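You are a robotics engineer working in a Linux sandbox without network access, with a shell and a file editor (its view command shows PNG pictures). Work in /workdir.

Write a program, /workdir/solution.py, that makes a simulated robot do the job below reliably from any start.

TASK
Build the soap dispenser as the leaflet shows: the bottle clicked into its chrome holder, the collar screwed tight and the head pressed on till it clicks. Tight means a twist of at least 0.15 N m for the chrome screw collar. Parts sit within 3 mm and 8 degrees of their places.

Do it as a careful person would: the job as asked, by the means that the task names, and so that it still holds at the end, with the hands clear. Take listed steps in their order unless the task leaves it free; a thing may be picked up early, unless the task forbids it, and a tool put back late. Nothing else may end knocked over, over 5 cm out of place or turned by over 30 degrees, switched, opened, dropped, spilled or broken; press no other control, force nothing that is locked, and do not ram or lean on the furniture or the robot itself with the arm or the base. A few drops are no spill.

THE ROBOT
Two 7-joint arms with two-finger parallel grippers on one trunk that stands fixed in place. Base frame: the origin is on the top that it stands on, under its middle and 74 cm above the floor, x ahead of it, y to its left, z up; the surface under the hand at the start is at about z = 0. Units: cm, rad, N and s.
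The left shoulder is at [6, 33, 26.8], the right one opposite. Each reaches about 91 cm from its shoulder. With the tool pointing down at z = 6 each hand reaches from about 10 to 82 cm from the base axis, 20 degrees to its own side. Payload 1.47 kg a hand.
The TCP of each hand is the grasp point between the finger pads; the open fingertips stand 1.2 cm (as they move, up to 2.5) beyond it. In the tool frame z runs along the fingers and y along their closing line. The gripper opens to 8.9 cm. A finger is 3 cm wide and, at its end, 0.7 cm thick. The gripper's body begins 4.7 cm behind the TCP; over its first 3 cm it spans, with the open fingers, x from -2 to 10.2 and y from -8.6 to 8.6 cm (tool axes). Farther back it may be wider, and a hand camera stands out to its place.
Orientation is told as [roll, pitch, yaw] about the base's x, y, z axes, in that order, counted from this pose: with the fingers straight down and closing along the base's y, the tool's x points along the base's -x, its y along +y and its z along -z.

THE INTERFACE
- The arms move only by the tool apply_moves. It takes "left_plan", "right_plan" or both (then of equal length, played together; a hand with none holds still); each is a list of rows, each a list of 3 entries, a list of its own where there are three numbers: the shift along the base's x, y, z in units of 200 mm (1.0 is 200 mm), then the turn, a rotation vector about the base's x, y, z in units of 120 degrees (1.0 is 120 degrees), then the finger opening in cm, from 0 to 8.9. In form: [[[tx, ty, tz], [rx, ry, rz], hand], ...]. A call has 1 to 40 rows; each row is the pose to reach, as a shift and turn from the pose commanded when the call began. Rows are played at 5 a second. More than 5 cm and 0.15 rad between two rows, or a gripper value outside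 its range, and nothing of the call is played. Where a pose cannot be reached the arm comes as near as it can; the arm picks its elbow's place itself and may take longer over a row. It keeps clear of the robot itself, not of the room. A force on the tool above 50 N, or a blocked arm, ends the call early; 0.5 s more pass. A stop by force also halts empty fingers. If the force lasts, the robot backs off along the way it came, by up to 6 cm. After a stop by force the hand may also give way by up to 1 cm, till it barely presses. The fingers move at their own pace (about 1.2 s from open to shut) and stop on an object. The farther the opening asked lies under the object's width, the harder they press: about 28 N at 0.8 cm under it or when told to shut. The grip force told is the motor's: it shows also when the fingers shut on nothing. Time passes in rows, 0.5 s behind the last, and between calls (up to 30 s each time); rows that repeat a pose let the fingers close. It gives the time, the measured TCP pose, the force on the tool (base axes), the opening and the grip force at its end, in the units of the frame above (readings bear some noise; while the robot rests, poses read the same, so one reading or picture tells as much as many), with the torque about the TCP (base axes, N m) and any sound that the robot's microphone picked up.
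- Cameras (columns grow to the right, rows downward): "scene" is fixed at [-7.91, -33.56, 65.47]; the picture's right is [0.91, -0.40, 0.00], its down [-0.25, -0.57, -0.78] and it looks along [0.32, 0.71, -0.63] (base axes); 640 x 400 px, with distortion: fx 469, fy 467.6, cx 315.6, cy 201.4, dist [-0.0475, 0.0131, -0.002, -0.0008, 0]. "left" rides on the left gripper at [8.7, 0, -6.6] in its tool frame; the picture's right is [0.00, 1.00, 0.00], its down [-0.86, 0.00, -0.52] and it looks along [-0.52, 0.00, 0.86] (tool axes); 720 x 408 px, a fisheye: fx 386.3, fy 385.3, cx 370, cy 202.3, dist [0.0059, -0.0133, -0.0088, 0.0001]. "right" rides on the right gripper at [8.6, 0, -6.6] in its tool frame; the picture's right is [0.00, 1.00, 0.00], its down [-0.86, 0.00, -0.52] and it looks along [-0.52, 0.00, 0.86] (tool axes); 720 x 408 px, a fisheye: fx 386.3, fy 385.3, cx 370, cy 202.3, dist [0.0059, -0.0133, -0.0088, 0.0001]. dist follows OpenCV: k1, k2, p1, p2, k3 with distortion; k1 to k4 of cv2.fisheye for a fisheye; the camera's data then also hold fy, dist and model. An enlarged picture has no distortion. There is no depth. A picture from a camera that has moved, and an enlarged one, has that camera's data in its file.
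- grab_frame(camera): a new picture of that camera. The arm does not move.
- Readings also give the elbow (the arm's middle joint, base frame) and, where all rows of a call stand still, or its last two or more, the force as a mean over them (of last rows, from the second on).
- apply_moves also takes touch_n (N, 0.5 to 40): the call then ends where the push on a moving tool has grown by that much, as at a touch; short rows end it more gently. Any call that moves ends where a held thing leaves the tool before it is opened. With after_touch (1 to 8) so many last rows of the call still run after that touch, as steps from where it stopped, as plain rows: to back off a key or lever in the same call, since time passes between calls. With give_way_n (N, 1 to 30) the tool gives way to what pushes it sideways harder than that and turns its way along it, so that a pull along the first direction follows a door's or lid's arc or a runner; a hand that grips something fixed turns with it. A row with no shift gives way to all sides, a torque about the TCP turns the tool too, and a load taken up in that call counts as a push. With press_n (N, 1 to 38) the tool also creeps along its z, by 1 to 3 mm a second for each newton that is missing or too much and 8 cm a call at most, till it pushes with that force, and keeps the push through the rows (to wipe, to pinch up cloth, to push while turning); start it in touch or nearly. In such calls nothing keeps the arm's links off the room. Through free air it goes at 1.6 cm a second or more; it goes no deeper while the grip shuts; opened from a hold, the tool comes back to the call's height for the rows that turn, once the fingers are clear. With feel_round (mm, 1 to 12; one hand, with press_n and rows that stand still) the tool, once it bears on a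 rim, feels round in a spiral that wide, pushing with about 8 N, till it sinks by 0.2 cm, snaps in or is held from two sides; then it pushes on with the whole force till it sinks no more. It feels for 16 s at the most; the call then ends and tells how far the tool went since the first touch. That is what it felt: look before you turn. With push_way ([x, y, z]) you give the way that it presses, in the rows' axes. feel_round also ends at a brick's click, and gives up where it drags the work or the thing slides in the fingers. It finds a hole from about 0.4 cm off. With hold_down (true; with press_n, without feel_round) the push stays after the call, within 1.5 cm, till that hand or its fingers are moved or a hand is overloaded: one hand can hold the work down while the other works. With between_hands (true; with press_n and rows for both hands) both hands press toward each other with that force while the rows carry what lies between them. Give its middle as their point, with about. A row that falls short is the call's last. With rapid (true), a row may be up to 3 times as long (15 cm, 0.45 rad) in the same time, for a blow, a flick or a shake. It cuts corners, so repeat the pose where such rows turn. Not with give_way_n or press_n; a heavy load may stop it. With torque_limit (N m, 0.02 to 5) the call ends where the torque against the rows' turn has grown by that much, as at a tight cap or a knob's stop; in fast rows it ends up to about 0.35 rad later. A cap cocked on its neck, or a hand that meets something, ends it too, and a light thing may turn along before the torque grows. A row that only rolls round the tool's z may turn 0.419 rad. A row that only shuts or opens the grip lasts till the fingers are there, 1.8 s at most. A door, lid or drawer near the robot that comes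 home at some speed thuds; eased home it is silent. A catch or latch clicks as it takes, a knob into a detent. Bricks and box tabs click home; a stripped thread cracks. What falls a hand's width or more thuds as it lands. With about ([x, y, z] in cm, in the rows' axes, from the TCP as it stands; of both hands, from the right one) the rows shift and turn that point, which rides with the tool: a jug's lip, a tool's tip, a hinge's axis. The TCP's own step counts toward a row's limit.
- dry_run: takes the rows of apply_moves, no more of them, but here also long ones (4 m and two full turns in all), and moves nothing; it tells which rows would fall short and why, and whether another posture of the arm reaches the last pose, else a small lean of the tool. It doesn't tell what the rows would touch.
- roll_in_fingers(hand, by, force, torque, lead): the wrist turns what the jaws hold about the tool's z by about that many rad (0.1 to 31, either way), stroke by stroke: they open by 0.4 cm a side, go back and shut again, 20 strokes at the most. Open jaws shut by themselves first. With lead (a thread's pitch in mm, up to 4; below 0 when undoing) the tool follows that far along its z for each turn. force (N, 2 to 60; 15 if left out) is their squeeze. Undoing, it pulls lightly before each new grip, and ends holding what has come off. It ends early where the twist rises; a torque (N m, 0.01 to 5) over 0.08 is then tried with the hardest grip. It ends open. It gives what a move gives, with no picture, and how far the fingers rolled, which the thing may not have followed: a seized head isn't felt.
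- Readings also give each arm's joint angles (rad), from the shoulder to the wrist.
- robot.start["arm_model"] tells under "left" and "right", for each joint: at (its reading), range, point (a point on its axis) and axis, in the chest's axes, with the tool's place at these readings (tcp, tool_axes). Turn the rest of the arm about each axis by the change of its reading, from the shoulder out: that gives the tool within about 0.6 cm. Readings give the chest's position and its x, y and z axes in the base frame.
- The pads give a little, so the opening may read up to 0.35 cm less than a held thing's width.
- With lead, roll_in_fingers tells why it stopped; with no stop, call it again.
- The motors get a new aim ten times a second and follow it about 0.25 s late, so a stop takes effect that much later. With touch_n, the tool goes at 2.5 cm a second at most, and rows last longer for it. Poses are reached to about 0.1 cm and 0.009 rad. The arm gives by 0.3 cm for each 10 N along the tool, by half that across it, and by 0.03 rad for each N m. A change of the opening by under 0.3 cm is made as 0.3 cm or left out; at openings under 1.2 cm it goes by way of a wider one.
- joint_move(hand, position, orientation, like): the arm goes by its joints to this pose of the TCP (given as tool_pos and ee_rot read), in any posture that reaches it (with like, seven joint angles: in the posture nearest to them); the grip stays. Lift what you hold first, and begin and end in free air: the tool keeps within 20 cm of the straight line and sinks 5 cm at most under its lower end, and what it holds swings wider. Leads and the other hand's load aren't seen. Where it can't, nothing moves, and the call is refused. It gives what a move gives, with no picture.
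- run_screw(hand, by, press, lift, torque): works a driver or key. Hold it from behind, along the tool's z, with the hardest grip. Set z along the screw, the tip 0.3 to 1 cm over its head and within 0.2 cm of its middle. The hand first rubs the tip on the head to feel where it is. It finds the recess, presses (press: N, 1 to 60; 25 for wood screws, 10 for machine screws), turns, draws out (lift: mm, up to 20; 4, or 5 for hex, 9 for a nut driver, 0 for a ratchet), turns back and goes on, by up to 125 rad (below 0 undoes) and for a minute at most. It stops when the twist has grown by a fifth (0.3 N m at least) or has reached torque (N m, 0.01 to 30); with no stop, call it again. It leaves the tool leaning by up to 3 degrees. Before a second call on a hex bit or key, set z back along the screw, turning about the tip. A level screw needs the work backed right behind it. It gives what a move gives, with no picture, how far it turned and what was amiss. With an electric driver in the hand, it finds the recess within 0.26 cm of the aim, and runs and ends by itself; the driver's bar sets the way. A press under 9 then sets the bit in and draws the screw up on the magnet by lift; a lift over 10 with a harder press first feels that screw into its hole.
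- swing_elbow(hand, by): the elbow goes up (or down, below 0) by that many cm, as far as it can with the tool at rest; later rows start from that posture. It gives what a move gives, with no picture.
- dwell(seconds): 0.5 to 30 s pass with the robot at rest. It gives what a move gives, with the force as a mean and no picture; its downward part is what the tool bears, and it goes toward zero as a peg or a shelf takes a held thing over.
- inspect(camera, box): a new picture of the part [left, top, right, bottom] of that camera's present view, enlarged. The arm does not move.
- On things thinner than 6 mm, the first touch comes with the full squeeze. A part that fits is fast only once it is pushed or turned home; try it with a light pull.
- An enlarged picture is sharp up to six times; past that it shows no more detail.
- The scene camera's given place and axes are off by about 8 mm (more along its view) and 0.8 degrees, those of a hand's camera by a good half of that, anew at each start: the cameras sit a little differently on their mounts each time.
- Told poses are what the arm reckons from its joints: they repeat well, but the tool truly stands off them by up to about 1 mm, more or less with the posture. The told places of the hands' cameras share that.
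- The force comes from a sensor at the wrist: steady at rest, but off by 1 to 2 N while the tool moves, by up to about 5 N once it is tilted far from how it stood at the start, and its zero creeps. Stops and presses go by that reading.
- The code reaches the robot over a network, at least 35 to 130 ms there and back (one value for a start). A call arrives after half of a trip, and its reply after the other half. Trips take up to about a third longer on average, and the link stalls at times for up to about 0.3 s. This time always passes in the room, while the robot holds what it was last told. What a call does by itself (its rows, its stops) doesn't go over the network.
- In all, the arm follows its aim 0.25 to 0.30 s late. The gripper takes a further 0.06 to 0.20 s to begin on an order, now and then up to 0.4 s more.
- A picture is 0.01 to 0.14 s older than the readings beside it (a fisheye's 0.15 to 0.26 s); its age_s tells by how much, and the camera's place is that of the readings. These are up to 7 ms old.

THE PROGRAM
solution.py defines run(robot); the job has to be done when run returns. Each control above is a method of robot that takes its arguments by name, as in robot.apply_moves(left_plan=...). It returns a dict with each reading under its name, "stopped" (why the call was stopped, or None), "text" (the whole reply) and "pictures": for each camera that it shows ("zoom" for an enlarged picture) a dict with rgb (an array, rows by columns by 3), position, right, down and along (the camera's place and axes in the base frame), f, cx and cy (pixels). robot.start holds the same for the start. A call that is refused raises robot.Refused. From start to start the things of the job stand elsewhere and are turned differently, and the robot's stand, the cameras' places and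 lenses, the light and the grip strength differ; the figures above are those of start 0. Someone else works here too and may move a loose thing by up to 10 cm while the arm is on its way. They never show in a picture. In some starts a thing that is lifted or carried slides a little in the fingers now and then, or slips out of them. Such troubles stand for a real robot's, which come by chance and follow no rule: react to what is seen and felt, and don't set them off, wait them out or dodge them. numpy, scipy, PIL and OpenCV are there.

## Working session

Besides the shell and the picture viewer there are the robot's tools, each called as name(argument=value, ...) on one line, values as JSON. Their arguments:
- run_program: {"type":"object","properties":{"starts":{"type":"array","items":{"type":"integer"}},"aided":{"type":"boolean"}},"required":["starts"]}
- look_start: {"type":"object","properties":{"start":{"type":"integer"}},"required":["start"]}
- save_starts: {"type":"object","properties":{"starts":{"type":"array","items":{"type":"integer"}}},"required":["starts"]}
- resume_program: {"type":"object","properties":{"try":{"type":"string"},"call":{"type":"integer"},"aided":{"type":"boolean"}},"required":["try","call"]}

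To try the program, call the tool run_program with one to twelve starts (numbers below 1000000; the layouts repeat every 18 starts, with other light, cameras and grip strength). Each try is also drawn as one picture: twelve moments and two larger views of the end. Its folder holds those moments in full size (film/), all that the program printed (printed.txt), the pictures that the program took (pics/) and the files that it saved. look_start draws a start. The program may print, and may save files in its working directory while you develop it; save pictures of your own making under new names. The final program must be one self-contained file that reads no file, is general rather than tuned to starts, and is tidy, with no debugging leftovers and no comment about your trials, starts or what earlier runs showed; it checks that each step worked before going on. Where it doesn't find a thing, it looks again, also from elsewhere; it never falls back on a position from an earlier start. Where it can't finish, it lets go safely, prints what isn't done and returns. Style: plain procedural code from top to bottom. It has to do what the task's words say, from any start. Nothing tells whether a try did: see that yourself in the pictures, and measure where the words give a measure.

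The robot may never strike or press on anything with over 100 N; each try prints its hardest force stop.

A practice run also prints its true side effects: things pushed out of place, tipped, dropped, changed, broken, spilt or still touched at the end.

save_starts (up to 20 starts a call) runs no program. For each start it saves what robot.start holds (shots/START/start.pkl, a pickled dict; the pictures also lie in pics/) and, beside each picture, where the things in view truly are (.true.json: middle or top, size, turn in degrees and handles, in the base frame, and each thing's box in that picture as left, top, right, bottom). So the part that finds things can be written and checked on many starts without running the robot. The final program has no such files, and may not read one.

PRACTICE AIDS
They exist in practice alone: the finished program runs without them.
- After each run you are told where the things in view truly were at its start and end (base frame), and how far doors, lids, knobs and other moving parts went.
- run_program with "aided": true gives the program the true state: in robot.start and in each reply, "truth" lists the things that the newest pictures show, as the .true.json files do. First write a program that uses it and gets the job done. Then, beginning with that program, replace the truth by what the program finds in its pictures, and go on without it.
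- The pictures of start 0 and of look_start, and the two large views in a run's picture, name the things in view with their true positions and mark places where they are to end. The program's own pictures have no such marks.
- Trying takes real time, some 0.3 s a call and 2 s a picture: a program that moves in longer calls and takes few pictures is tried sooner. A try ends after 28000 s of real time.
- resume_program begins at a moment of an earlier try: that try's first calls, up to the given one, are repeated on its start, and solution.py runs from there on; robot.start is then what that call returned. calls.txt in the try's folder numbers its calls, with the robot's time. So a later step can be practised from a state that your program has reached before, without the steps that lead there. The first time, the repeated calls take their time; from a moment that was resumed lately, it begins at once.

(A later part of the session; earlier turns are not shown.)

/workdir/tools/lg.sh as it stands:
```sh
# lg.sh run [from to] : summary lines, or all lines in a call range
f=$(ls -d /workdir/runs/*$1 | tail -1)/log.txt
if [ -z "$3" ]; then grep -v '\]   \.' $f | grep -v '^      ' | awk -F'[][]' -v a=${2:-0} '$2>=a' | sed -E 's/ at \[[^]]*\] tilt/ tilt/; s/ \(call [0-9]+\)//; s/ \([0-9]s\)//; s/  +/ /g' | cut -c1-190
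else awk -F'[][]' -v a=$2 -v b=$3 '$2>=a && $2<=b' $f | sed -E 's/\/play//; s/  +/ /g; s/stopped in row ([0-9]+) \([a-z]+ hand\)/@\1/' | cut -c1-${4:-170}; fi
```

View /workdir/runs/045_start90/film.png

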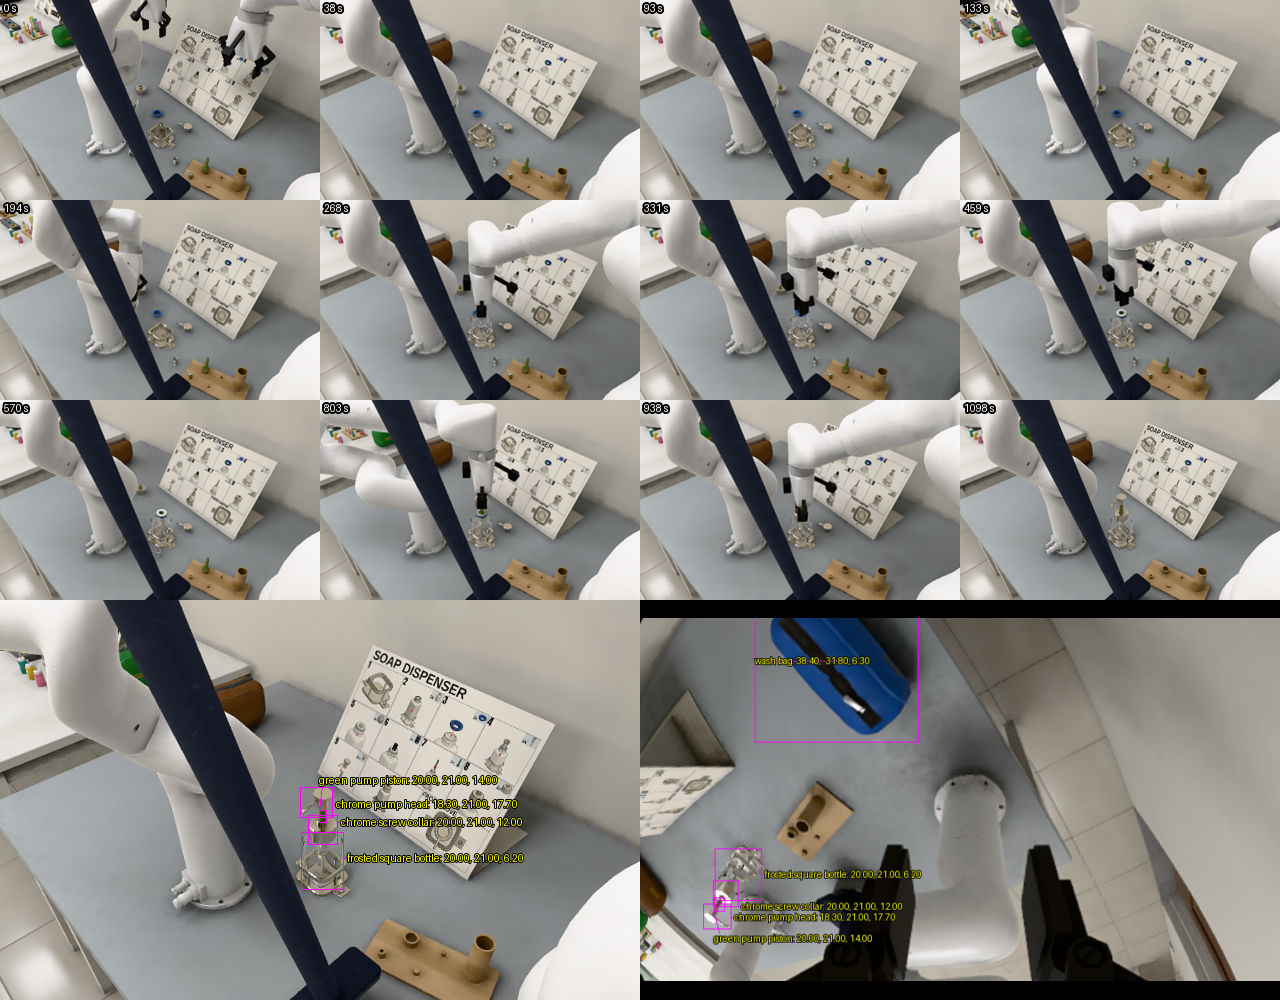

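```bash
cd /workdir && bash tools/lg.sh 045_start90 262 350 200 | grep -v "press " | head -90
```

```text
 seal at [28.02 30.9 0.45] tilt 0.0 | TRUE [28.0, 31.1, 0.5] tilt 0 yaw 54.0 (call 35) err [ 0.02 -0.2 -0.05]
 collar at [33.26 46.34 1.7 ] tilt 0.0 | TRUE [33.1, 46.6, 1.7] tilt 0 yaw 88.0 (call 35) err [ 0.16 -0.26 0. ]
 head at [29.16 18.11 1.4 ] tilt 0.0 | TRUE [29.2, 18.4, 1.4] tilt 0 yaw -174.0 (call 35) err [-0.04 -0.29 0. ]
[264] . glide/move r [26.13, 24.81, 10.76] F [0.1, -0.1, -0.1] Mz 0.0 o 4.75 0.0 
[265] find_near score 0.55 seal at [28.03 31.04 0.45] tilt 0.0 | TRUE [28.0, 31.1, 0.5] tilt 0 yaw 54.0 (call 265) err [ 0.03 -0.06 -0.05] (0s)
[266] . glide/move r [27.98, 31.03, 10.84] F [-0.2, -0.1, -0.3] Mz 0.01 o 4.79 0.1 
[267] . close_in/move r [28.04, 31.07, 4.95] F [0.2, -0.2, 0.0] Mz 0.01 o 4.79 0.0 {'touch_n': 5} 
[268] . close_in/move r [28.04, 31.11, 3.58] F [0.0, -0.3, -0.5] Mz 0.01 o 4.75 0.1 {'touch_n': 5} 
[269] . close_in/move r [28.06, 31.01, 2.76] F [-0.2, -0.1, 0.1] Mz 0.0 o 4.75 0.1 {'touch_n': 5} 
[270] close_in seal True last score [0.55] (1s)
[271] . pick_up/grip r [28.08, 31.01, 2.79] F [0.2, -0.5, -0.1] Mz 0.0 o 3.8 17.9 
[272] note_load in tool [0.09 0. 2.32] seal at [28.09 31.11 0.47] tilt 0.0 | TRUE [28.1, 31.1, 0.5] tilt 0 yaw 54.0 (call 272) err [-0.01 0.01 -0.03] (0s)
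[273] . pick_up/move r [28.03, 31.01, 6.81] F [0.2, 0.0, -0.3] Mz 0.0 o 3.8 17.4 {'touch_n': 10} 
[274] . glide/move r [28.09, 31.03, 10.78] F [0.4, -0.1, -0.6] Mz 0.01 o 3.8 17.2 
[275] measure_load scores [0.53] in tool [0.09 0. 2.32] seal at [28.1 31.13 8.46] tilt 0.0 | TRUE [28.1, 31.1, 8.4] tilt 0 yaw 54.0 (call 275) err [0. 0.03 0.06] (0s)
[281] . glide/move r [23.63, 17.98, 29.97] F [0.0, 0.0, -0.3] Mz 0.01 o 3.8 18.1 
[282] . carry/travel/swing r [19.58, 19.24, 30.02] F [0.2, -0.3, -0.3] Mz 0.01 o 3.8 17.4 
[284] . glide/move r [20.13, 20.86, 18.69] F [-0.2, 0.3, 0.0] Mz 0.02 o 3.8 17.2 
[286] . dry right hand would fall short: row 1 (row 1: the arm would meet the other arm; short by 3.2 cm and 0.0 rad; another posture of the arm reaches the last pose)
[287] . dry right hand would fall short: row 1 (row 1: the arm would meet the other arm; short by 1.0 cm and 0.0 rad; no clear posture reaches the last pose from here; it does with the tool turned by 
[289] . glide/move r [20.07, 24.81, 18.67] F [0.0, -0.3, -0.4] Mz -0.01 o 3.8 18.0 
[291] . glide/move r [20.09, 20.81, 18.62] F [-0.2, 0.1, 0.0] Mz 0.02 o 3.8 17.2 
[291] aim score [0.34] spot [19.99 21.09 0. ] bottle at [19.99 21.09 6.22] tilt 0.0 | TRUE [20.0, 21.0, 6.2] tilt 0 yaw 0.0 (call 291) err [-0.01 0.09 0.02] (1s)
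[292] measure_load scores [0.55] in tool [0.09 0. 2.32] seal at [20.19 20.81 16.3 ] tilt 0.3 | TRUE [20.2, 20.8, 16.3] tilt 0 yaw -36.0 (call 292) err [-0.01 0.01 -0. ] (0s)
[293] . lower/move r [19.9, 21.15, 16.23] F [0.2, -0.1, -0.2] Mz 0.01 o 3.8 16.9 {'touch_n': 4} 
[294] . lower/move r [19.94, 21.15, 15.16] F [-0.2, -0.2, 0.1] Mz 0.02 o 3.8 18.0 {'touch_n': 4} 
[295] . lower/move r [19.87, 21.06, 14.59] F [0.2, 0.1, -0.1] Mz 0.0 o 3.8 17.5 {'touch_n': 2.5} 
[295] lower seal True bottom [19.96 21.05 11.82] (0s)
[296] . let_go/grip r [19.87, 21.06, 14.6] F [0.1, -0.2, 0.1] Mz 0.0 o 4.29 0.1 
[297] . let_go/grip r [19.87, 21.06, 14.6] F [0.0, 0.1, 0.0] Mz 0.01 o 4.79 0.1 
[298] . glide/move r [19.87, 21.09, 18.63] F [-0.1, -0.1, -0.1] Mz -0.01 o 4.79 0.0 
[299] . go/grip r [19.86, 21.1, 18.65] F [-0.1, 0.0, -0.1] Mz 0.01 o 2.01 0.0 
[302] . glide/move r [20.13, 20.87, 19.22] F [0.0, -0.2, 0.0] Mz 0.0 o 2.01 0.0 
[304] . dry right hand would fall short: row 1 (row 1: the arm would meet the other arm; short by 4.9 cm and 0.0 rad; no clear posture reaches the last pose from here; it does with the tool turned by 
[305] . dry right hand would fall short: row 1 (row 1: the arm would meet the other arm; short by 2.8 cm and 0.0 rad; no clear posture reaches the last pose from here; it does with the tool turned by 
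[306] . dry right hand would fall short: row 1 (row 1: the arm would meet the other arm; short by 5.3 cm and 0.0 rad; no clear posture reaches the last pose from here; it does with the tool turned by 
[307] . dry right hand would fall short: row 1 (row 1: the arm would meet the other arm; short by 7.3 cm and 0.0 rad; no clear posture reaches the last pose from here; it does with the tool turned by 
[309] . glide/move r [16.1, 16.77, 19.15] F [-0.3, -0.1, 0.0] Mz 0.01 o 2.01 0.1 
[310] see_on_dispenser score [0.36 0.5 ] seal at [19.81 21.08 12.01] tilt 1.8 | TRUE [19.9, 21.0, 12.2] tilt 0 yaw -36.0 (call 310) err [-0.09 0.08 -0.19] (1s)
[311] . glide/move r [17.07, 17.84, 19.19] F [0.0, 0.0, -0.1] Mz 0.01 o 2.01 0.0 
[312] . come_down/move r [17.04, 17.87, 19.2] F [0.0, 0.1, -0.2] Mz 0.0 o 2.01 0.0 {'touch_n': 4} 
[313] . come_down/move r [17.04, 17.87, 19.21] F [0.2, 0.1, -0.3] Mz 0.0 o 2.01 0.2 {'touch_n': 4} 
[314] . come_down/move r [17.04, 17.87, 19.21] F [-0.1, 0.3, -0.2] Mz 0.0 o 2.01 0.0 {'touch_n': 4} 
[314] PRINT Mishap: the right hand cannot come down on the dispenser
[315] . glide/move r [17.05, 17.87, 19.21] F [0.0, 0.0, 0.0] Mz 0.0 o 2.01 0.2 
[318] . glide/move r [17.05, 17.95, 30.02] F [0.3, 0.1, -0.1] Mz 0.01 o 2.01 0.0 
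[319] . go_to_any/travel/swing r [19.71, 19.24, 30.02] F [0.0, -0.4, -0.3] Mz 0.0 o 2.01 0.1 
[321] . glide/move r [20.15, 20.86, 19.24] F [0.0, -0.1, -0.2] Mz 0.01 o 2.01 0.0 
[324] . glide/move r [18.13, 14.76, 19.22] F [0.0, -0.2, -0.3] Mz 0.02 o 2.01 0.1 
[325] see_on_dispenser score [0.29 0.47] seal at [19.9 20.99 12.1 ] tilt 2.2 | TRUE [19.9, 21.0, 12.2] tilt 0 yaw -36.0 (call 325) err [ 0. -0.01 -0.1 ] (0s)
[326] . glide/move r [19.91, 21.01, 19.17] F [0.1, 0.0, -0.3] Mz 0.0 o 2.01 0.2 
[327] . come_down/move r [19.89, 20.94, 16.74] F [-0.2, -0.2, -0.1] Mz 0.02 o 2.01 0.0 {'touch_n': 4} 
[328] . come_down/move r [19.9, 20.93, 16.17] F [0.0, -0.1, 0.1] Mz 0.01 o 2.01 0.0 {'touch_n': 4} 
[329] . come_down/move r [19.79, 21.06, 15.72] F [0.0, 0.1, 0.1] Mz 0.01 o 2.01 0.1 {'touch_n': 4} 
[330] . press_on/move r [19.87, 20.99, 15.22] F [0.1, -0.6, 0.7] Mz 0.01 o 2.01 0.0 {'touch_n': 3} @9: TOUCH as 
[340] . glide/move r [19.92, 20.97, 19.17] F [0.2, -0.3, -0.2] Mz 0.01 o 2.01 0.2 
[340] press_on top 12.22 clicks 1 pops 0 (0s)
[340] build_in ===== seal DONE t=355.4 real=708 clicks 1 pops 0 (1s)
[342] . glide/move r [16.5, 7.63, 41.96] F [0.3, 0.0, -0.6] Mz 0.01 o 2.01 0.0 
[343] . park/travel/swing r [25.95, -45.02, 45.03] F [0.2, 0.1, -0.3] Mz 0.01 o 2.01 0.1 
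```

```bash
cd /workdir && bash tools/lg.sh 045_start101 640 | head -40; bash tools/lg.sh 045_start90 | grep "=====" 
```

```text
[640] find_near score 0.46 head tilt 0.0 | TRUE [18.8, -15.6, 1.4] tilt 0 yaw 85.0 err [-0.04 -0.04 0. ]
[645] close_in head True last score [0.46]
[647] note_load in tool [-0.96 -0. 3.24] head tilt 0.1 | TRUE [18.8, -15.6, 1.4] tilt 0 yaw 85.0 err [-0.11 -0.04 0.05]
[650] nozzle_turn 0.0 yaw 85.8
[650] measure_load scores [-0. -0.] in tool [-0.96 -0. 3.24] head tilt 0.1 | TRUE [18.7, -15.7, 9.4] tilt 0 yaw 85.0 err [-0.06 -0. 0.06]
[661] REFUSED joint_move it found no way there; nothing moved
[664] REFUSED joint_move it found no way there; nothing moved
[665] nozzle_turn 0.0 yaw 85.8
[665] measure_load scores [-0. -0.] in tool [-0.96 -0. 3.24] head tilt 0.3 | TRUE [18.6, -15.7, 9.3] tilt 0 yaw 85.0 err [-0.04 0.04 0.05]
[679] REFUSED joint_move it found no way there; nothing moved
[682] REFUSED joint_move it found no way there; nothing moved
[683] nozzle_turn 0.0 yaw 86.3
[683] measure_load scores [-0. -0.] in tool [-0.96 -0. 3.24] head tilt 0.2 | TRUE [18.7, -15.7, 9.3] tilt 0 yaw 85.0 err [0. 0.05 0.04]
[690] REFUSED joint_move it found no way there; nothing moved
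[690] PRINT Mishap: the head does not go in as it is held
[691] nozzle_turn 0.0 yaw 85.8
[691] measure_load scores [-0. -0.] in tool [-0.96 -0. 3.24] head tilt 0.3 | TRUE [18.7, -15.6, 9.4] tilt 0 yaw 85.0 err [-0.11 -0.06 0.03]
[707] REFUSED joint_move it found no way there; nothing moved
[710] REFUSED joint_move it found no way there; nothing moved
[711] REFUSED joint_move it found no way there; nothing moved
[718] nozzle_turn 0.0 yaw 120.3
[718] measure_load scores [-0. -0.] in tool [-1.02 -0. 3.34] head tilt 1.0 | TRUE [30.1, 8.9, 5.9] tilt 1 yaw 117.0 err [-0.04 0.05 0.03]
[735] plan_grasp head goalz 16.9 right pitch 0 width 3.12 merit 2.23 at [28.6 8.18 3.93] way [0. 0. 8.]
[743] find_near score 0.61 head tilt 0.0 | TRUE [30.1, 8.9, 1.4] tilt 0 yaw 117.0 err [-0.01 -0.08 -0. ]
[748] close_in head True last score [0.61]
[750] note_load in tool [0.08 0. 2.48] head tilt 0.5 | TRUE [30.1, 8.9, 1.4] tilt 0 yaw 118.0 err [ 0.1 -0.13 0.04]
[753] nozzle_turn 1.1 yaw 117.6
[753] measure_load scores [0.02 0.01] in tool [0.08 0. 2.48] head tilt 0.5 | TRUE [30.1, 8.9, 9.4] tilt 0 yaw 118.0 err [ 0.1 -0.07 0.03]
[764] aim score [0.37] spot [20.06 -9.05 0. ] collar tilt 0.0 | TRUE [20.0, -9.0, 12.0] tilt 0 yaw 14.0 err [ 0.06 -0.05 -0. ]
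[765] nozzle_turn 0.6 yaw -89.3
[765] measure_load scores [0.01 0. ] in tool [0.08 0. 2.48] head tilt 0.2 | TRUE [18.4, -9.0, 22.8] tilt 0 yaw -90.0 err [-0.01 -0.03 0.08]
[775] lower head True bottom [20.09 -8.96 17.27]
[799] nozzle_turn 0.0 yaw -91.1
[799] see_on_dispenser score [-0. -0.] head tilt 2.3 | TRUE [18.4, -9.1, 17.9] tilt 2 yaw -90.0 err [ 0.04 0.13 -0.09]
[817] press_on top 19.16 clicks 2 pops 2
[824] nozzle_turn 0.0 yaw -91.3
[824] see_on_dispenser score [-0. -0.01] head tilt 1.6 | TRUE [18.3, -9.0, 17.8] tilt 1 yaw -90.0 err [ 0.1 0.04 -0.08]
[824] build_in ===== head DONE t=988.6 real=1844 clicks 2 pops 2 (15s)
[828] PRINT The dispenser is built.
[828] END cpu 224 real 1849
[232] build_in ===== bottle DONE t=270.8 real=591 clicks 1 pops 0 (96s)
[340] build_in ===== seal DONE t=355.4 real=708 clicks 1 pops 0
[429] build_in ===== chamber DONE t=458.9 real=864 clicks 1 pops 1
[492] build_in ===== ball DONE t=517.2 real=939 clicks 1 pops 1
[650] build_in ===== spring DONE t=668.0 real=1179 clicks 1 pops 1 (57s)
[741] build_in ===== piston DONE t=757.0 real=1341 clicks 1 pops 1 (16s)
[914] build_in ===== collar DONE t=943.7 real=1807 clicks 0 pops 4 (10s)
[1041] build_in ===== head DONE t=1090.0 real=2112 clicks 2 pops 0 (31s)
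```

```bash
cd /workdir && grep -n "HEARD" runs/045_start90/log.txt | sed -E 's/  +/ /g' | cut -c1-200; bash tools/lg.sh 045_start90 895 945 150
```

```text
136:[230] . press_on/press/play r [20.03, 20.83, 14.38] F [-2.4, -1.9, 14.4] Mz 0.0 o 2.62 1.2 HEARD snap
245:[396] . leave_in/press/play l [21.61, 21.61, 14.63] F [0.2, 3.3, 3.4] Mz 0.13 o 2.17 25.8 HEARD pop
246:[397] . leave_in/press/play l [21.59, 21.65, 14.62] F [0.9, 2.0, -0.3] Mz 0.17 o 2.17 26.1 HEARD snap
518:[812] . lower/press/play l [20.11, 20.94, 14.33] F [-0.3, 0.6, 0.2] Mz -0.01 o 4.52 27.4 HEARD pop
520:[813] . let_go/grip/play l [20.13, 20.94, 14.33] F [-0.1, 1.0, 0.5] Mz 0.0 o 5.05 0.0 HEARD snap
541:[853] . turn_on/roll/play r [20.1, 21.01, 13.65] F [-0.5, 0.2, 4.8] Mz 0.03 o 4.52 27.8 {'press_n': 4, 'torque_limit': 0.1} HEARD pop
542:[854] . screw_collar/grip/play r [20.04, 20.89, 13.4] F [-0.5, 0.0, 0.1] Mz 0.02 o 5.62 0.1 HEARD snap
551:[863] . turn_on/roll/play r [20.07, 20.93, 13.64] F [-0.2, 0.0, 3.6] Mz 0.02 o 4.52 26.9 {'press_n': 4, 'torque_limit': 0.1} HEARD pop
616:[930] . press_on/press/play r [20.1, 20.65, 15.26] F [-1.2, -3.6, 20.2] Mz 0.0 o 2.7 2.7 HEARD snap
667:[997] . leave_in/press/play l [20.27, 21.08, 20.24] F [-0.1, 1.0, 17.1] Mz 0.03 o 3.08 28.1 HEARD snap
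[895] . screw_collar/move r [19.96, 20.93, 13.77] F [-0.2, -0.3, 0.0] Mz 0.01 o 5.59 0.1 
[896] . screw_collar/grip r [19.96, 20.93, 13.79] F [-0.2, 0.2, 0.2] Mz 0.0 o 4.48 27.1 
[897] . turn_on/roll r [19.98, 21.01, 13.7] F [-1.2, 0.8, 0.8] Mz -0.23 o 4.48 27.3 {'press_n': 4, 'torque_limit': 0.1} @11: the torque grew by the am
[898] . turn_on/roll r [19.99, 21.01, 13.7] F [-0.6, 0.7, 0.5] Mz 0.01 o 4.48 27.3 
[899] . turn_on/roll r [20.0, 21.01, 13.69] F [-0.4, 0.3, 0.4] Mz 0.02 o 4.48 27.5 
[900] . turn_on/roll r [20.01, 21.0, 13.69] F [0.1, -0.2, 0.2] Mz 0.02 o 4.48 26.8 
[901] . turn_on/roll r [19.99, 21.01, 13.68] F [-0.3, 0.0, 0.1] Mz 0.03 o 4.48 27.3 
[902] . turn_on/roll r [19.99, 21.01, 13.68] F [-0.1, -0.1, 0.2] Mz 0.0 o 4.48 27.4 
[903] . turn_on/roll r [19.99, 21.01, 13.68] F [-0.4, 0.0, 0.2] Mz 0.03 o 4.48 27.2 
[904] . turn_on/roll r [19.99, 21.03, 13.68] F [-0.4, 0.4, 0.0] Mz 0.05 o 4.48 27.3 
[905] . turn_on/roll r [19.98, 21.02, 13.7] F [-1.8, 1.2, 0.1] Mz 0.09 o 4.48 27.3 
[906] . turn_on/roll r [19.98, 21.01, 13.7] F [-0.9, 0.6, 0.6] Mz 0.46 o 4.48 26.8 
[907] . screw_collar/grip r [20.03, 20.98, 13.68] F [-0.4, 0.1, 0.1] Mz 0.01 o 5.59 0.1 
[908] . roll_to/roll r [20.04, 20.97, 13.68] F [-0.4, -0.4, 0.3] Mz 0.01 o 5.59 0.1 
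[909] . glide/move r [20.14, 20.95, 23.98] F [-0.4, 0.2, 0.0] Mz -0.01 o 5.59 0.1 
[911] . dry right hand would fall short: row 1 (row 1: the arm would meet the other arm; short by 2.0 cm and 0.0 rad; no clear posture reaches the las
[913] . glide/move r [16.09, 18.94, 23.91] F [-0.9, 0.1, 0.3] Mz 0.01 o 5.59 0.1 
[914] see_on_dispenser score [0.16 0.33] collar at [20.01 20.94 11.89] tilt 0.2 | TRUE [20.0, 21.0, 12.0] tilt 0 yaw -2.0 (call 914) err [ 0.01 -0.06 
[914] build_in ===== collar DONE t=943.7 real=1807 clicks 0 pops 4 (10s)
[915] . go/grip r [16.14, 18.92, 23.91] F [-0.7, -0.2, 0.2] Mz 0.01 o 2.58 0.0 
[916] . dry right hand would fall short: row 1 (row 1: the arm would meet the other arm; short by 9.8 cm and 0.0 rad; another posture of the arm reach
[918] . glide/move r [20.12, 20.77, 26.46] F [-0.4, 0.1, 0.0] Mz 0.01 o 2.58 0.0 
[919] . glide/move r [20.12, 20.75, 26.48] F [-0.4, -0.1, -0.1] Mz 0.02 o 2.58 0.0 
[920] . come_down/move r [20.11, 20.85, 17.22] F [-0.4, 0.0, 0.1] Mz 0.03 o 2.58 0.0 {'touch_n': 4} 
[921] . come_down/move r [20.12, 20.86, 16.7] F [-0.3, -0.1, 0.2] Mz 0.01 o 2.58 0.0 {'touch_n': 4} 
[922] . come_down/move r [20.19, 20.78, 16.19] F [-0.2, 0.1, 0.4] Mz 0.01 o 2.58 0.1 {'touch_n': 4} 
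[923] . press_on/move r [20.16, 20.82, 15.31] F [-0.3, -0.3, 0.9] Mz 0.0 o 2.58 0.0 {'touch_n': 3} @12: TOUCH as 
[924] . press_on/press r [20.16, 20.84, 15.3] F [-0.3, -1.3, 3.3] Mz 0.01 o 2.58 0.2 
[925] . press_on/press r [20.16, 20.82, 15.3] F [-0.5, -0.4, 5.8] Mz -0.01 o 2.58 0.5 
[926] . press_on/press r [20.16, 20.84, 15.29] F [-0.8, -2.3, 8.7] Mz 0.03 o 2.58 0.1 
[927] . press_on/press r [20.17, 20.84, 15.29] F [-1.2, -3.3, 12.1] Mz 0.02 o 2.62 0.9 
[928] . press_on/press r [20.16, 20.82, 15.29] F [-1.5, -2.3, 14.4] Mz 0.02 o 2.62 0.8 
[929] . press_on/press r [20.15, 20.8, 15.28] F [-1.0, -2.2, 16.9] Mz 0.03 o 2.7 2.4 
[930] . press_on/press r [20.1, 20.65, 15.26] F [-1.2, -3.6, 20.2] Mz 0.0 o 2.7 2.7 HEARD snap
[931] . press_on/press r [20.09, 20.59, 15.32] F [0.1, 0.1, 1.1] Mz 0.01 o 2.55 0.0 
[932] . glide/move r [20.15, 20.77, 26.4] F [-0.4, -0.1, -0.2] Mz 0.01 o 2.55 0.0 
[932] press_on top 12.79 clicks 1 pops 4 (0s)
[934] . glide/move r [16.6, 7.63, 41.94] F [-0.1, -0.3, 0.1] Mz 0.0 o 2.55 0.0 
[935] . park/travel/swing r [25.96, -45.04, 45.01] F [-0.3, 0.0, 0.2] Mz 0.02 o 2.55 0.1 
[938] . dry right hand would fall short: row 1 (row 1: the arm would meet the robot's body; short by 14.7 cm and 0.541 rad; no clear posture reaches t
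[941] . dry right hand would fall short: row 1 (row 1: the arm would meet the robot's body; short by 14.6 cm and 0.541 rad; no clear posture reaches t
[944] . dry left hand would fall short: row 1 (row 1: the arm would meet the robot's body; short by 1.3 cm and 0.087 rad; another posture of the arm r
```

```bash
cd /workdir && cat dev/src/b_shapes.py dev/src/c_vision.py
```

```text
# ---------------------------------------------------------------- shapes

def loft(levels, sides=32, at=EYE):
    """A grid of surface points through levels (radius, z) or (half x, half y, corner radius, z)."""
    angle = (np.arange(sides) + 0.5) * 2 * np.pi / sides
    c, s = np.cos(angle), np.sin(angle)
    rings = []
    for level in levels:
        x, y, r, z = level if len(level) == 4 else (level[0], level[0], *level)
        rings.append(np.c_[np.sign(c) * (x - r) + r * c, np.sign(s) * (y - r) + r * s, 0 * c + z])
    return put(at, np.array(rings))


def square(half, corner, z):
    return half, half, corner, z


def post(x, y, radius, low, high):
    return loft([(0, low), (radius, low), (radius, high), (0, high)], 16, frame([x, y, 0]))


def block(low, high, at=EYE):
    x, y, z = (np.array(high) - low) / 2
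    return loft([(0, -z), (x, y, 0, -z), (x, y, 0, z), (0, z)], 4, at @ frame(np.add(low, high) / 2))


def wedge(half, depth, height):
    """A wedge that rises along y from its edge on the x axis."""
    side = np.array([[0, 0, 0], [0, depth, 0], [0, depth, height]])
    middle = 0 * side + side.mean(0)
    return np.array([middle - half * X, side - half * X, side + half * X, middle + half * X])


def wire(path, radius, across):
    """A grid of surface points round a path that never runs along the direction 'across'."""
    path = np.array(path, float)
    z = unit(np.gradient(path, axis=0))
    y = unit(np.cross(z, across))
    rings = loft([(radius, 0)], 14, frame(path, np.stack([np.cross(y, z), y, z], -1)))
    return np.concatenate([0 * rings[:1] + path[0], rings, 0 * rings[:1] + path[-1]])


def spaced(points, spacing):
    """The indices of one point to each cube of that width."""
    return np.unique((points / spacing).round(), axis=0, return_index=True)[1]


def skin(faces, spacing):
    points = []
    for a, b, c, d, _ in faces:
        across, along = (2 + int(1.5 * length(side) / spacing) for side in (b - a, d - a))
        points.extend(np.linspace(np.linspace(a, b, across), np.linspace(d, c, across), along))
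    points = np.vstack(points)
    return points[spaced(points, spacing)]


def solid(grids, spacing=0.15):
    """The faces of the grids, points on them, and points along their edges with the normals on either side."""
    faces, edges = [], []
    for grid in grids:
        beside = np.roll(grid, -1, 1)
        corners = [grid[:-1], beside[:-1], beside[1:], grid[1:]]
        normal = unit(np.cross(corners[2] - corners[0], corners[3] - corners[1]))
        faces.append(np.stack(corners + [normal], 2).reshape(-1, 5, 3))
        for end, axis in ((corners[1], 0), (corners[3], 1)):
            edges.append(np.stack([corners[0], end, normal, np.roll(normal, 1, axis)], 2).reshape(-1, 4, 3))
    faces, edges = np.vstack(faces), np.vstack(edges)
    count = np.ceil(length(edges[:, 1] - edges[:, 0]) / spacing - 0.02).astype(int)
    share = np.concatenate([(np.arange(n) + 0.5) / n for n in count[count > 0]])
    start, end, one, other = np.repeat(edges, count, 0).swapaxes(0, 1)
    points = start + share[:, None] * (end - start)
    return dict(faces=faces[:, :4], normals=faces[:, 4], points=points, tangents=unit(end - start),
                one=one, other=other, flatness=(one * other).sum(1),
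                height=points[:, 2].max(), skin=skin(faces, 2 * spacing), sketches={})


CAMERA_MOUNT = frame([8.65, 0, -6.62], turn([-0.4252, -0.4252, 1.5277]))
SHAPES = {
    "holder": solid([
        loft([(0, 0), square(3.79, 1.83, 0), square(3.79, 1.83, 0.4), square(3.64, 1.68, 0.55), (0, 0.55)]),
        loft([square(2.94, 1.34, 2.91), square(3.39, 1.64, 2.91), square(3.39, 1.64, 3.76),
              square(3.29, 1.54, 3.88), square(3.14, 1.54, 3.88), square(2.94, 1.34, 3.68),
              square(2.94, 1.34, 2.91)]),
        block([-5.8, -1.19, 0], [5.8, 1.19, 0.33]),
        post(4.89, 0, 0.48, 0, 0.62), post(-4.89, 0, 0.48, 0, 0.62),
        post(3.19, 0, 0.19, 0.2, 3.6), post(-3.19, 0, 0.19, 0.2, 3.6),
        post(0, 3.19, 0.19, 0.2, 3.6), post(0, -3.19, 0.19, 0.2, 3.6)], 0.25),
    "bottle": solid([loft([(0, 0), square(2.59, 1.05, 0), square(2.9, 1.35, 0.23), square(2.9, 1.35, 8.3),
                           (1.85, 9.65), (1.85, 11.4), (1.55, 11.4), (0, 7)])], 0.2),
    "seal": solid([loft([(1.155, 0), (1.39, 0), (1.48, 0.1), (1.48, 0.6), (1.9, 0.6), (1.9, 0.9),
                         (1.275, 0.9), (1.155, 0.77), (1.155, 0)])]),
    "chamber": solid([loft([(0, 0), (0.264, 0), (0.264, 5.69), (1.107, 6.33), (1.107, 10.69), (1.7, 10.69),
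                            (1.7, 11), (1.0, 11), (0.848, 10.87), (0.848, 7), (0, 6.3)])]),
    "ball": solid([loft([(0.55 * np.sin(a), 0.55 - 0.55 * np.cos(a)) for a in np.linspace(0, np.pi, 17)])]),
    "spring": solid([loft([(0.78 - 0.09 * (k % 2), 0.05 + k / 3.2) for k in range(9)]
                          + [(0.62, 2.55), (0.62, 0.05), (0.78, 0.05)])]),
    "piston": solid([loft([(0, 0), (0.38, 0), (0.5, 0.12), (0.5, 0.5), (0.8, 0.5), (0.8, 1.6), (0.72, 1.7),
                           (0.49, 1.7), (0.49, 5.78), (0.4, 5.78), (0.4, 6.67), (0.28, 6.8), (0, 6.8)])]),
    "collar": solid([loft([(2.0, 0), (2.275, 0), (2.275, 2.37), (2.125, 2.53), (0.86, 2.53), (0.86, 3.32),
                           (0.8, 3.4), (0.545, 3.4), (0.545, 2.25), (2.0, 2.25), (2.0, 0)])]),
    "head": solid([loft([(0, 0), (0.845, 0), (0.845, 2.52), (1.563, 2.52), (1.563, 2.65), (1.42, 2.8), (0, 2.8)]),
                   wire([(0, -0.5, 2.0), (0, -2.49, 1.83), (0, -3.77, 1.61), (0, -4.71, 1.07)], 0.25, X)]),
    "board": solid([block([-9.5, -4.5, 0], [9.5, 4.5, 0.78]),
                    loft([(1.5, 0.8 + 2 * k) for k in range(5)] + [(1.2, 8.8), (1.2, 0.8), (1.5, 0.8)],
                         16, frame([6.4, 1.8, 0])),
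                    post(-7.0, -2.4, 0.6, 0.7, 1.95), post(-4.2, 2.2, 1.1, 0.7, 2.0),
                    post(-1.0, -2.4, 0.55, 0.7, 1.4), post(1.2, 2.6, 0.4, 0.7, 1.3)], 0.25),
    "leaflet": solid([wedge(21.1, 19.3, 26.5)], 0.8),
    "stand": solid([post(0, 0, 5.2, 0, 9.5), block([-8, -2.7, 9.5], [8, 2.7, 12]), post(0, 0, 1.8, 12, 75),
                    post(6, 33, 6.7, 0, 1.3), post(6, 33, 5, 1, 22),
                    post(6, -33, 6.7, 0, 1.3), post(6, -33, 5, 1, 22)], 0.5),
}
SHAPES["nozzle"] = dict(SHAPES["head"], sketches={}, **{
    key: SHAPES["head"][key][SHAPES["head"]["points"][:, 1] < -2]
    for key in ("points", "tangents", "one", "other", "flatness")})


def fingertip(opening):
    """How far the fingertips stand beyond the TCP: the fingers swing on links 5.5 cm long."""
    return np.sqrt(5.5 ** 2 - (opening / 2 - 0.9) ** 2) - 2.96


def finger_shape(opening):
    grids = []
    for side in (-1, 1):
        at = frame([0, side * opening / 2, fingertip(opening) - 2], turn(-side * np.pi / 2 * X))
        grids.append(loft([(0, 0), (1.46, 1.87, 0.29, 0), (1.46, 1.87, 0.29, 0.205), (1.5, 2, 0.25, 0.205),
                           (1.5, 2, 0.25, 0.73), (0, 0.73)], 16, at))
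    return solid(grids)


def hand_boxes(opening):
    """Low and high corners of boxes round the half of a hand with y > 0: three for the finger, then the body."""
    half, tip = opening / 2, fingertip(opening)
    return np.array([
        [[-1.5, half, tip - 4], [1.5, half + 0.73, tip]],
        [[-1.0, half, tip - 4], [1.0, half + 1.25, tip - 0.9]],
        [[-1.6, half, tip - 5.5], [1.6, half + 2.8, tip - 4]],
        [[-1.6, min(half, 1.5), -9], [1.6, 5.4 + 0.36 * opening, min(tip - 5.5, -3.9)]],
        [[-2.7, 0, -9], [2.7, 5.1, -4.7]],
        [[-3.8, 0, -28.5], [3.8, 5.1, -9]],
        [[-5.6, 0, -12.8], [8, 1.7, -8]],
        [[7.3, 0, -10], [11, 2.1, -6.4]]])


# ---------------------------------------------------------------- edges in pictures

GAIN = 16000    # gradients are kept as whole numbers, so many times their size


def prepared(raw, hand, tool, opening):
    """A picture with its gradients, the nearest edge to each pixel and a map of what blocks the view."""
    smooth = cv2.GaussianBlur(np.float32(raw["rgb"]), (0, 0), 0.9)
    light = 8 * (cv2.GaussianBlur(smooth, (0, 0), 8) + 60)
    dx, dy = (np.int16(GAIN * cv2.Sobel(smooth, -1, *order) / light) for order in ((1, 0), (0, 1)))
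    scale = np.float32(30 / max(0.004 * GAIN, np.median(np.hypot(dx, dy).max(2))))
    edges = cv2.Canny(np.int16(scale * dx), np.int16(scale * dy), 100, 160, L2gradient=True)
    gap, nearest = distance_transform_edt(edges == 0, return_indices=True)
    edge = np.square(dx + np.complex64(1j) * dy).mean(2)[tuple(nearest)] / GAIN ** 2
    return dict(rgb=raw["rgb"], f=raw["f"], centre=np.array([raw["cx"], raw["cy"]], np.float32) - 0.5,
                hand=hand, tool=tool, opening=opening, dx=dx, dy=dy, gap=np.float16(gap),
                slant=np.float16(np.angle(edge)), weight=abs(edge) / (abs(edge) + 0.02 ** 2),
                depth=np.full(gap.shape, np.inf, np.float32))


def to_camera(picture):
    return inverse(picture["tool"] @ mounts[picture["hand"]])


def pixels(picture, points):
    return points[..., :2] * (picture["f"] / np.maximum(points[..., 2:], 0.5)) + picture["centre"]


def cover(picture, faces, rim=1):
    """Enters faces, given in the camera's frame, into the picture's depth map."""
    faces, layer = faces[faces[..., 2].min(1) > 0.5], picture["depth"].copy()
    for face in faces[np.argsort(-faces[..., 2].max(1))]:
        corners = np.int32(pixels(picture, face).round())
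        cv2.fillConvexPoly(layer, corners, face[:, 2].max())
        cv2.polylines(layer, [corners], True, face[:, 2].max(), rim)
    picture["depth"] = np.minimum(layer, picture["depth"])


def cover_balls(picture, balls):
    """Enters balls (x, y, z, radius) into the picture's depth map."""
    points = put(to_camera(picture), balls[:, :3])
    layer = picture["depth"].copy()
    for point, radius in zip(points, balls[:, 3]):
        if point[2] > 2 * radius:
            spot = np.int32(pixels(picture, point)).tolist()
            cv2.circle(layer, spot, int(picture["f"] * radius * length(point) / point[2] ** 2), point[2] - radius, -1)
    picture["depth"] = np.minimum(layer, picture["depth"])


def cover_hand(picture):
    faces = solid([block(low, high) for low, high in hand_boxes(picture["opening"])[:5]], 2)["faces"]
    cover(picture, put(inverse(mounts[picture["hand"]]), np.vstack([faces, faces * [1, -1, 1]])), 9)
    return picture


def in_view(picture, points):
    """Rows and columns of points in the camera's frame, and whether the picture shows them."""
    rows, columns = picture["depth"].shape
    spot = (pixels(picture, points) + 0.5).astype(np.int32)
    row, column = spot[..., 1].clip(2, rows - 3), spot[..., 0].clip(2, columns - 3)
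    shown = (row == spot[..., 1]) & (column == spot[..., 0]) & (points[..., 2] > 1)
    return row, column, shown & (points[..., 2] < picture["depth"][row, column])


def visible_edges(shape, eye):
    """Indices of the shape's outline and crease points that the eye sees. Faint creases show only from nearby."""
    rays = shape["points"] - eye
    one, other = (rays * shape["one"]).sum(1) < 0, (rays * shape["other"]).sum(1) < 0
    crease = shape["flatness"] < (0.88 if length(eye) < 34 else 0.84)
    index = np.nonzero((one != other) | (crease & one))[0]
    offset = ((shape["faces"][:, 0] - eye) * shape["normals"]).sum(1)
    facing = offset < 0
    corners, rays = shape["faces"][facing] - eye, np.float32(rays[index])
    hidden = rays @ np.float32(shape["normals"][facing].T) < np.float32(offset[facing] - 0.01)
    for k in range(4):
        hidden &= rays @ np.float32(np.cross(corners[:, k - 1], corners[:, k]).T) <= 0
    return index[~hidden.any(1)]


def edge_offsets(picture, shape, pose, reach):
    """Seeks the picture's edges beside those of a shape, whose pose is in the camera's frame.

    Gives the shape's points, their normals in the picture, and each edge's offset and weight.
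    Normals and offsets are scaled so that the reach counts as one.
    """
    index = visible_edges(shape, inverse(pose)[:3, 3])
    index = index[in_view(picture, put(pose, shape["points"][index]))[2]]
    if len(index) < 8:
        return np.zeros((0, 3)), np.zeros((0, 2)), np.zeros(0), np.zeros(0)
    points = put(pose, shape["points"][index])
    spot = pixels(picture, points)
    along = unit(pixels(picture, points + 0.01 * shape["tangents"][index] @ pose[:3, :3].T) - spot)
    normal = np.c_[-along[:, 1], along[:, 0]]
    reach = max(2.0, picture["f"] * min(0.014, reach / points[:, 2].mean()))
    steps = np.arange(-int(reach) - 1, int(reach) + 2)
    lines = np.float32(spot[:, None] + steps[:, None] * normal[:, None])
    dx, dy = (cv2.remap(picture[key], lines, None, cv2.INTER_LINEAR) / GAIN for key in ("dx", "dy"))
    nx, ny = normal.T[..., None, None]
    across, askew = length(dx * nx + dy * ny), length(dy * nx - dx * ny)[:, 1:-1]
    before, here, after = across[:, :-2], across[:, 1:-1], across[:, 2:]
    weight = ((here >= before) & (here > after) & (here > 2 * askew)) * here ** 2 / (here ** 2 + 0.012 ** 2)
    best = np.arange(len(index)), (weight * here ** 0.3 * np.exp(-1.5 * (steps[1:-1] / reach) ** 2)).argmax(1)
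    between = 0.5 * (before - after)[best] / ((before - 2 * here + after)[best] - 1e-9)
    return points, normal / reach, (steps[best[1] + 1] + between.clip(-0.5, 0.5)) / reach, weight[best]


def adjust(sightings, spread, reaches):
    """The change that best lays shapes on their edges; sightings(change) lists (picture, shape, pose)."""
    change, prior = np.zeros(len(spread)), 1 / (np.square(spread) + 1e-12)
    for reach in reaches:
        normal_matrix, pull = np.diag(prior), -prior * change
        varied = [sightings(change + 1e-4 * step) for step in np.eye(len(change))]
        for k, (picture, shape, pose) in enumerate(sightings(change)):
            points, normal, offset, weight = edge_offsets(picture, shape, pose, reach)
            moved = put(np.array([other[k][2] for other in varied]) @ inverse(pose), points)
            slope = ((pixels(picture, moved) - pixels(picture, points)) * normal).sum(2) / 1e-4
            weight = weight / (1 + (offset / 0.4) ** 2)
            normal_matrix += slope * weight @ slope.T
            pull += slope @ (weight * offset)
        change = change + np.linalg.solve(normal_matrix, pull)
    return change


def fit(name, pose, pictures, spread, reach=0.2, axes=EYE):
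    """Refines a thing's pose. Spread: how far it may shift along and turn about the given axes."""
    shape, local = SHAPES[name], inverse(axes) @ pose
    cameras = [to_camera(picture) @ axes for picture in pictures]

    def sightings(change):
        moved = nudged(local, change, shape["height"] / 2)
        return [(picture, shape, camera @ moved) for picture, camera in zip(pictures, cameras)]

    return axes @ nudged(local, adjust(sightings, spread, np.geomspace(reach, 0.04, 8)), shape["height"] / 2)


def sketches(shape, eyes):
    """For each eye, the indices of 96 of the shape's edge points that are visible from about there."""
    rays = eyes - shape["height"] / 2 * UP
    keys = np.c_[3 * unit(rays), np.log(length(rays))].round() @ [1, 8, 64, 512]
    keys, first, which = np.unique(keys, return_index=True, return_inverse=True)
    for key, eye in zip(keys, eyes[first]):
        if key not in shape["sketches"]:
            index = visible_edges(shape, eye)
            index = index[spaced(unit(shape["points"][index] - eye) * length(eye), 0.2)]
            shape["sketches"][key] = np.resize(random.permutation(index), 96)
    return np.array([shape["sketches"][key] for key in keys])[which]


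def matches(picture, shape, poses, slack, count=96):
    """For poses in the camera's frame: the share of the shape that lies along edges, and the share in view."""
    found, shown = np.zeros((2, len(poses)))
    middle = put(poses, shape["height"] / 2 * UP[None])[:, 0]
    framed = np.nonzero(abs(pixels(picture, middle) / picture["gap"].shape[::-1] - 0.5).max(1) < 0.75)[0]
    for start in range(0, len(framed), 2000):
        some = framed[start:start + 2000]
        pose = np.float32(poses[some])
        index = sketches(shape, inverse(pose)[:, :3, 3])[:, :count]
        points = put(pose, np.float32(shape["points"])[index])
        along = np.float32(shape["tangents"])[index] @ pose[:, :3, :3].swapaxes(1, 2)
        along = along * points[..., 2:] - points * along[..., 2:]
        row, column, seen = in_view(picture, points)
        reach = np.maximum(np.float32(slack * picture["f"]) / points[..., 2], 1.5)
        alike = -np.cos(2 * np.arctan2(along[..., 1], along[..., 0]) - picture["slant"][row, column])
        alike *= picture["weight"][row, column]
        found[some] = (seen * alike * np.exp(-np.square(picture["gap"][row, column] / reach))).mean(1)
        shown[some] = seen.mean(1)
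    return found, shown


def likeness(name, poses, pictures, slack, count=96):
    """How well the pictures show the thing at each pose, from 0 to about 1."""
    found, shown = np.stack([matches(p, SHAPES[name], to_camera(p) @ poses, slack, count) for p in pictures], 1)
    whole = np.minimum(1, 1.5 * shown.max(0)) if name != "leaflet" else 1
    return whole * found.sum(0) / (shown.sum(0) + 0.4)


def climb(rate, pose, spread, slack, height=0.0):
    """Tries poses round the best one so far, ever nearer and with ever less slack."""
    for scale in np.geomspace(1, 0.15, 6):
        changes = random.normal(size=(120, 6)) * spread * scale
        changes[0] = 0
        tries = nudged(pose, changes, height)
        pose = tries[rate(tries, slack * scale).argmax()]
    return pose


def seek(name, pose, pictures, spread):
    """The score and pose of the thing, within that spread of the given pose."""
    def rate(tries, slack):
        return likeness(name, tries, pictures, slack)

    spread, height = np.array(spread), SHAPES[name]["height"] / 2
    tries = nudged(pose, random.normal(size=(3000, 6)) * spread, height)
    pose = climb(rate, tries[rate(tries, 0.2).argmax()], spread / 3, 0.2, height)
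    pose = fit(name, pose, pictures, spread, 0.1)
    return likeness(name, pose[None], pictures, 0.08)[0], pose


def fit_mount(hand, pictures):
    """Finds how the camera sits on its hand from pictures of the fingers; tells how well they fit."""
    shapes = [finger_shape(picture["opening"]) for picture in pictures]

    def rate(tries, slack):
        return np.mean([matches(p, shape, inverse(tries), slack)[0] for p, shape in zip(pictures, shapes)], 0)

    def sightings(change):
        return [(p, shape, inverse(nudged(rough, change))) for p, shape in zip(pictures, shapes)]

    tries = shifted(CAMERA_MOUNT, random.normal(size=(4000, 3)) * 0.55)
    tries = tries[np.argsort(-rate(tries, 0.2))[:5]]
    tries = np.array([climb(rate, one, [0.15] * 3 + [0] * 3, 0.2) for one in tries])
    rough = tries[rate(tries, 0.05).argmax()]
    mounts[hand] = nudged(rough, adjust(sightings, [0.5] * 3 + [0.02] * 3, np.geomspace(0.12, 0.02, 10)))
    return rate(mounts[hand][None], 0.03)[0]
```

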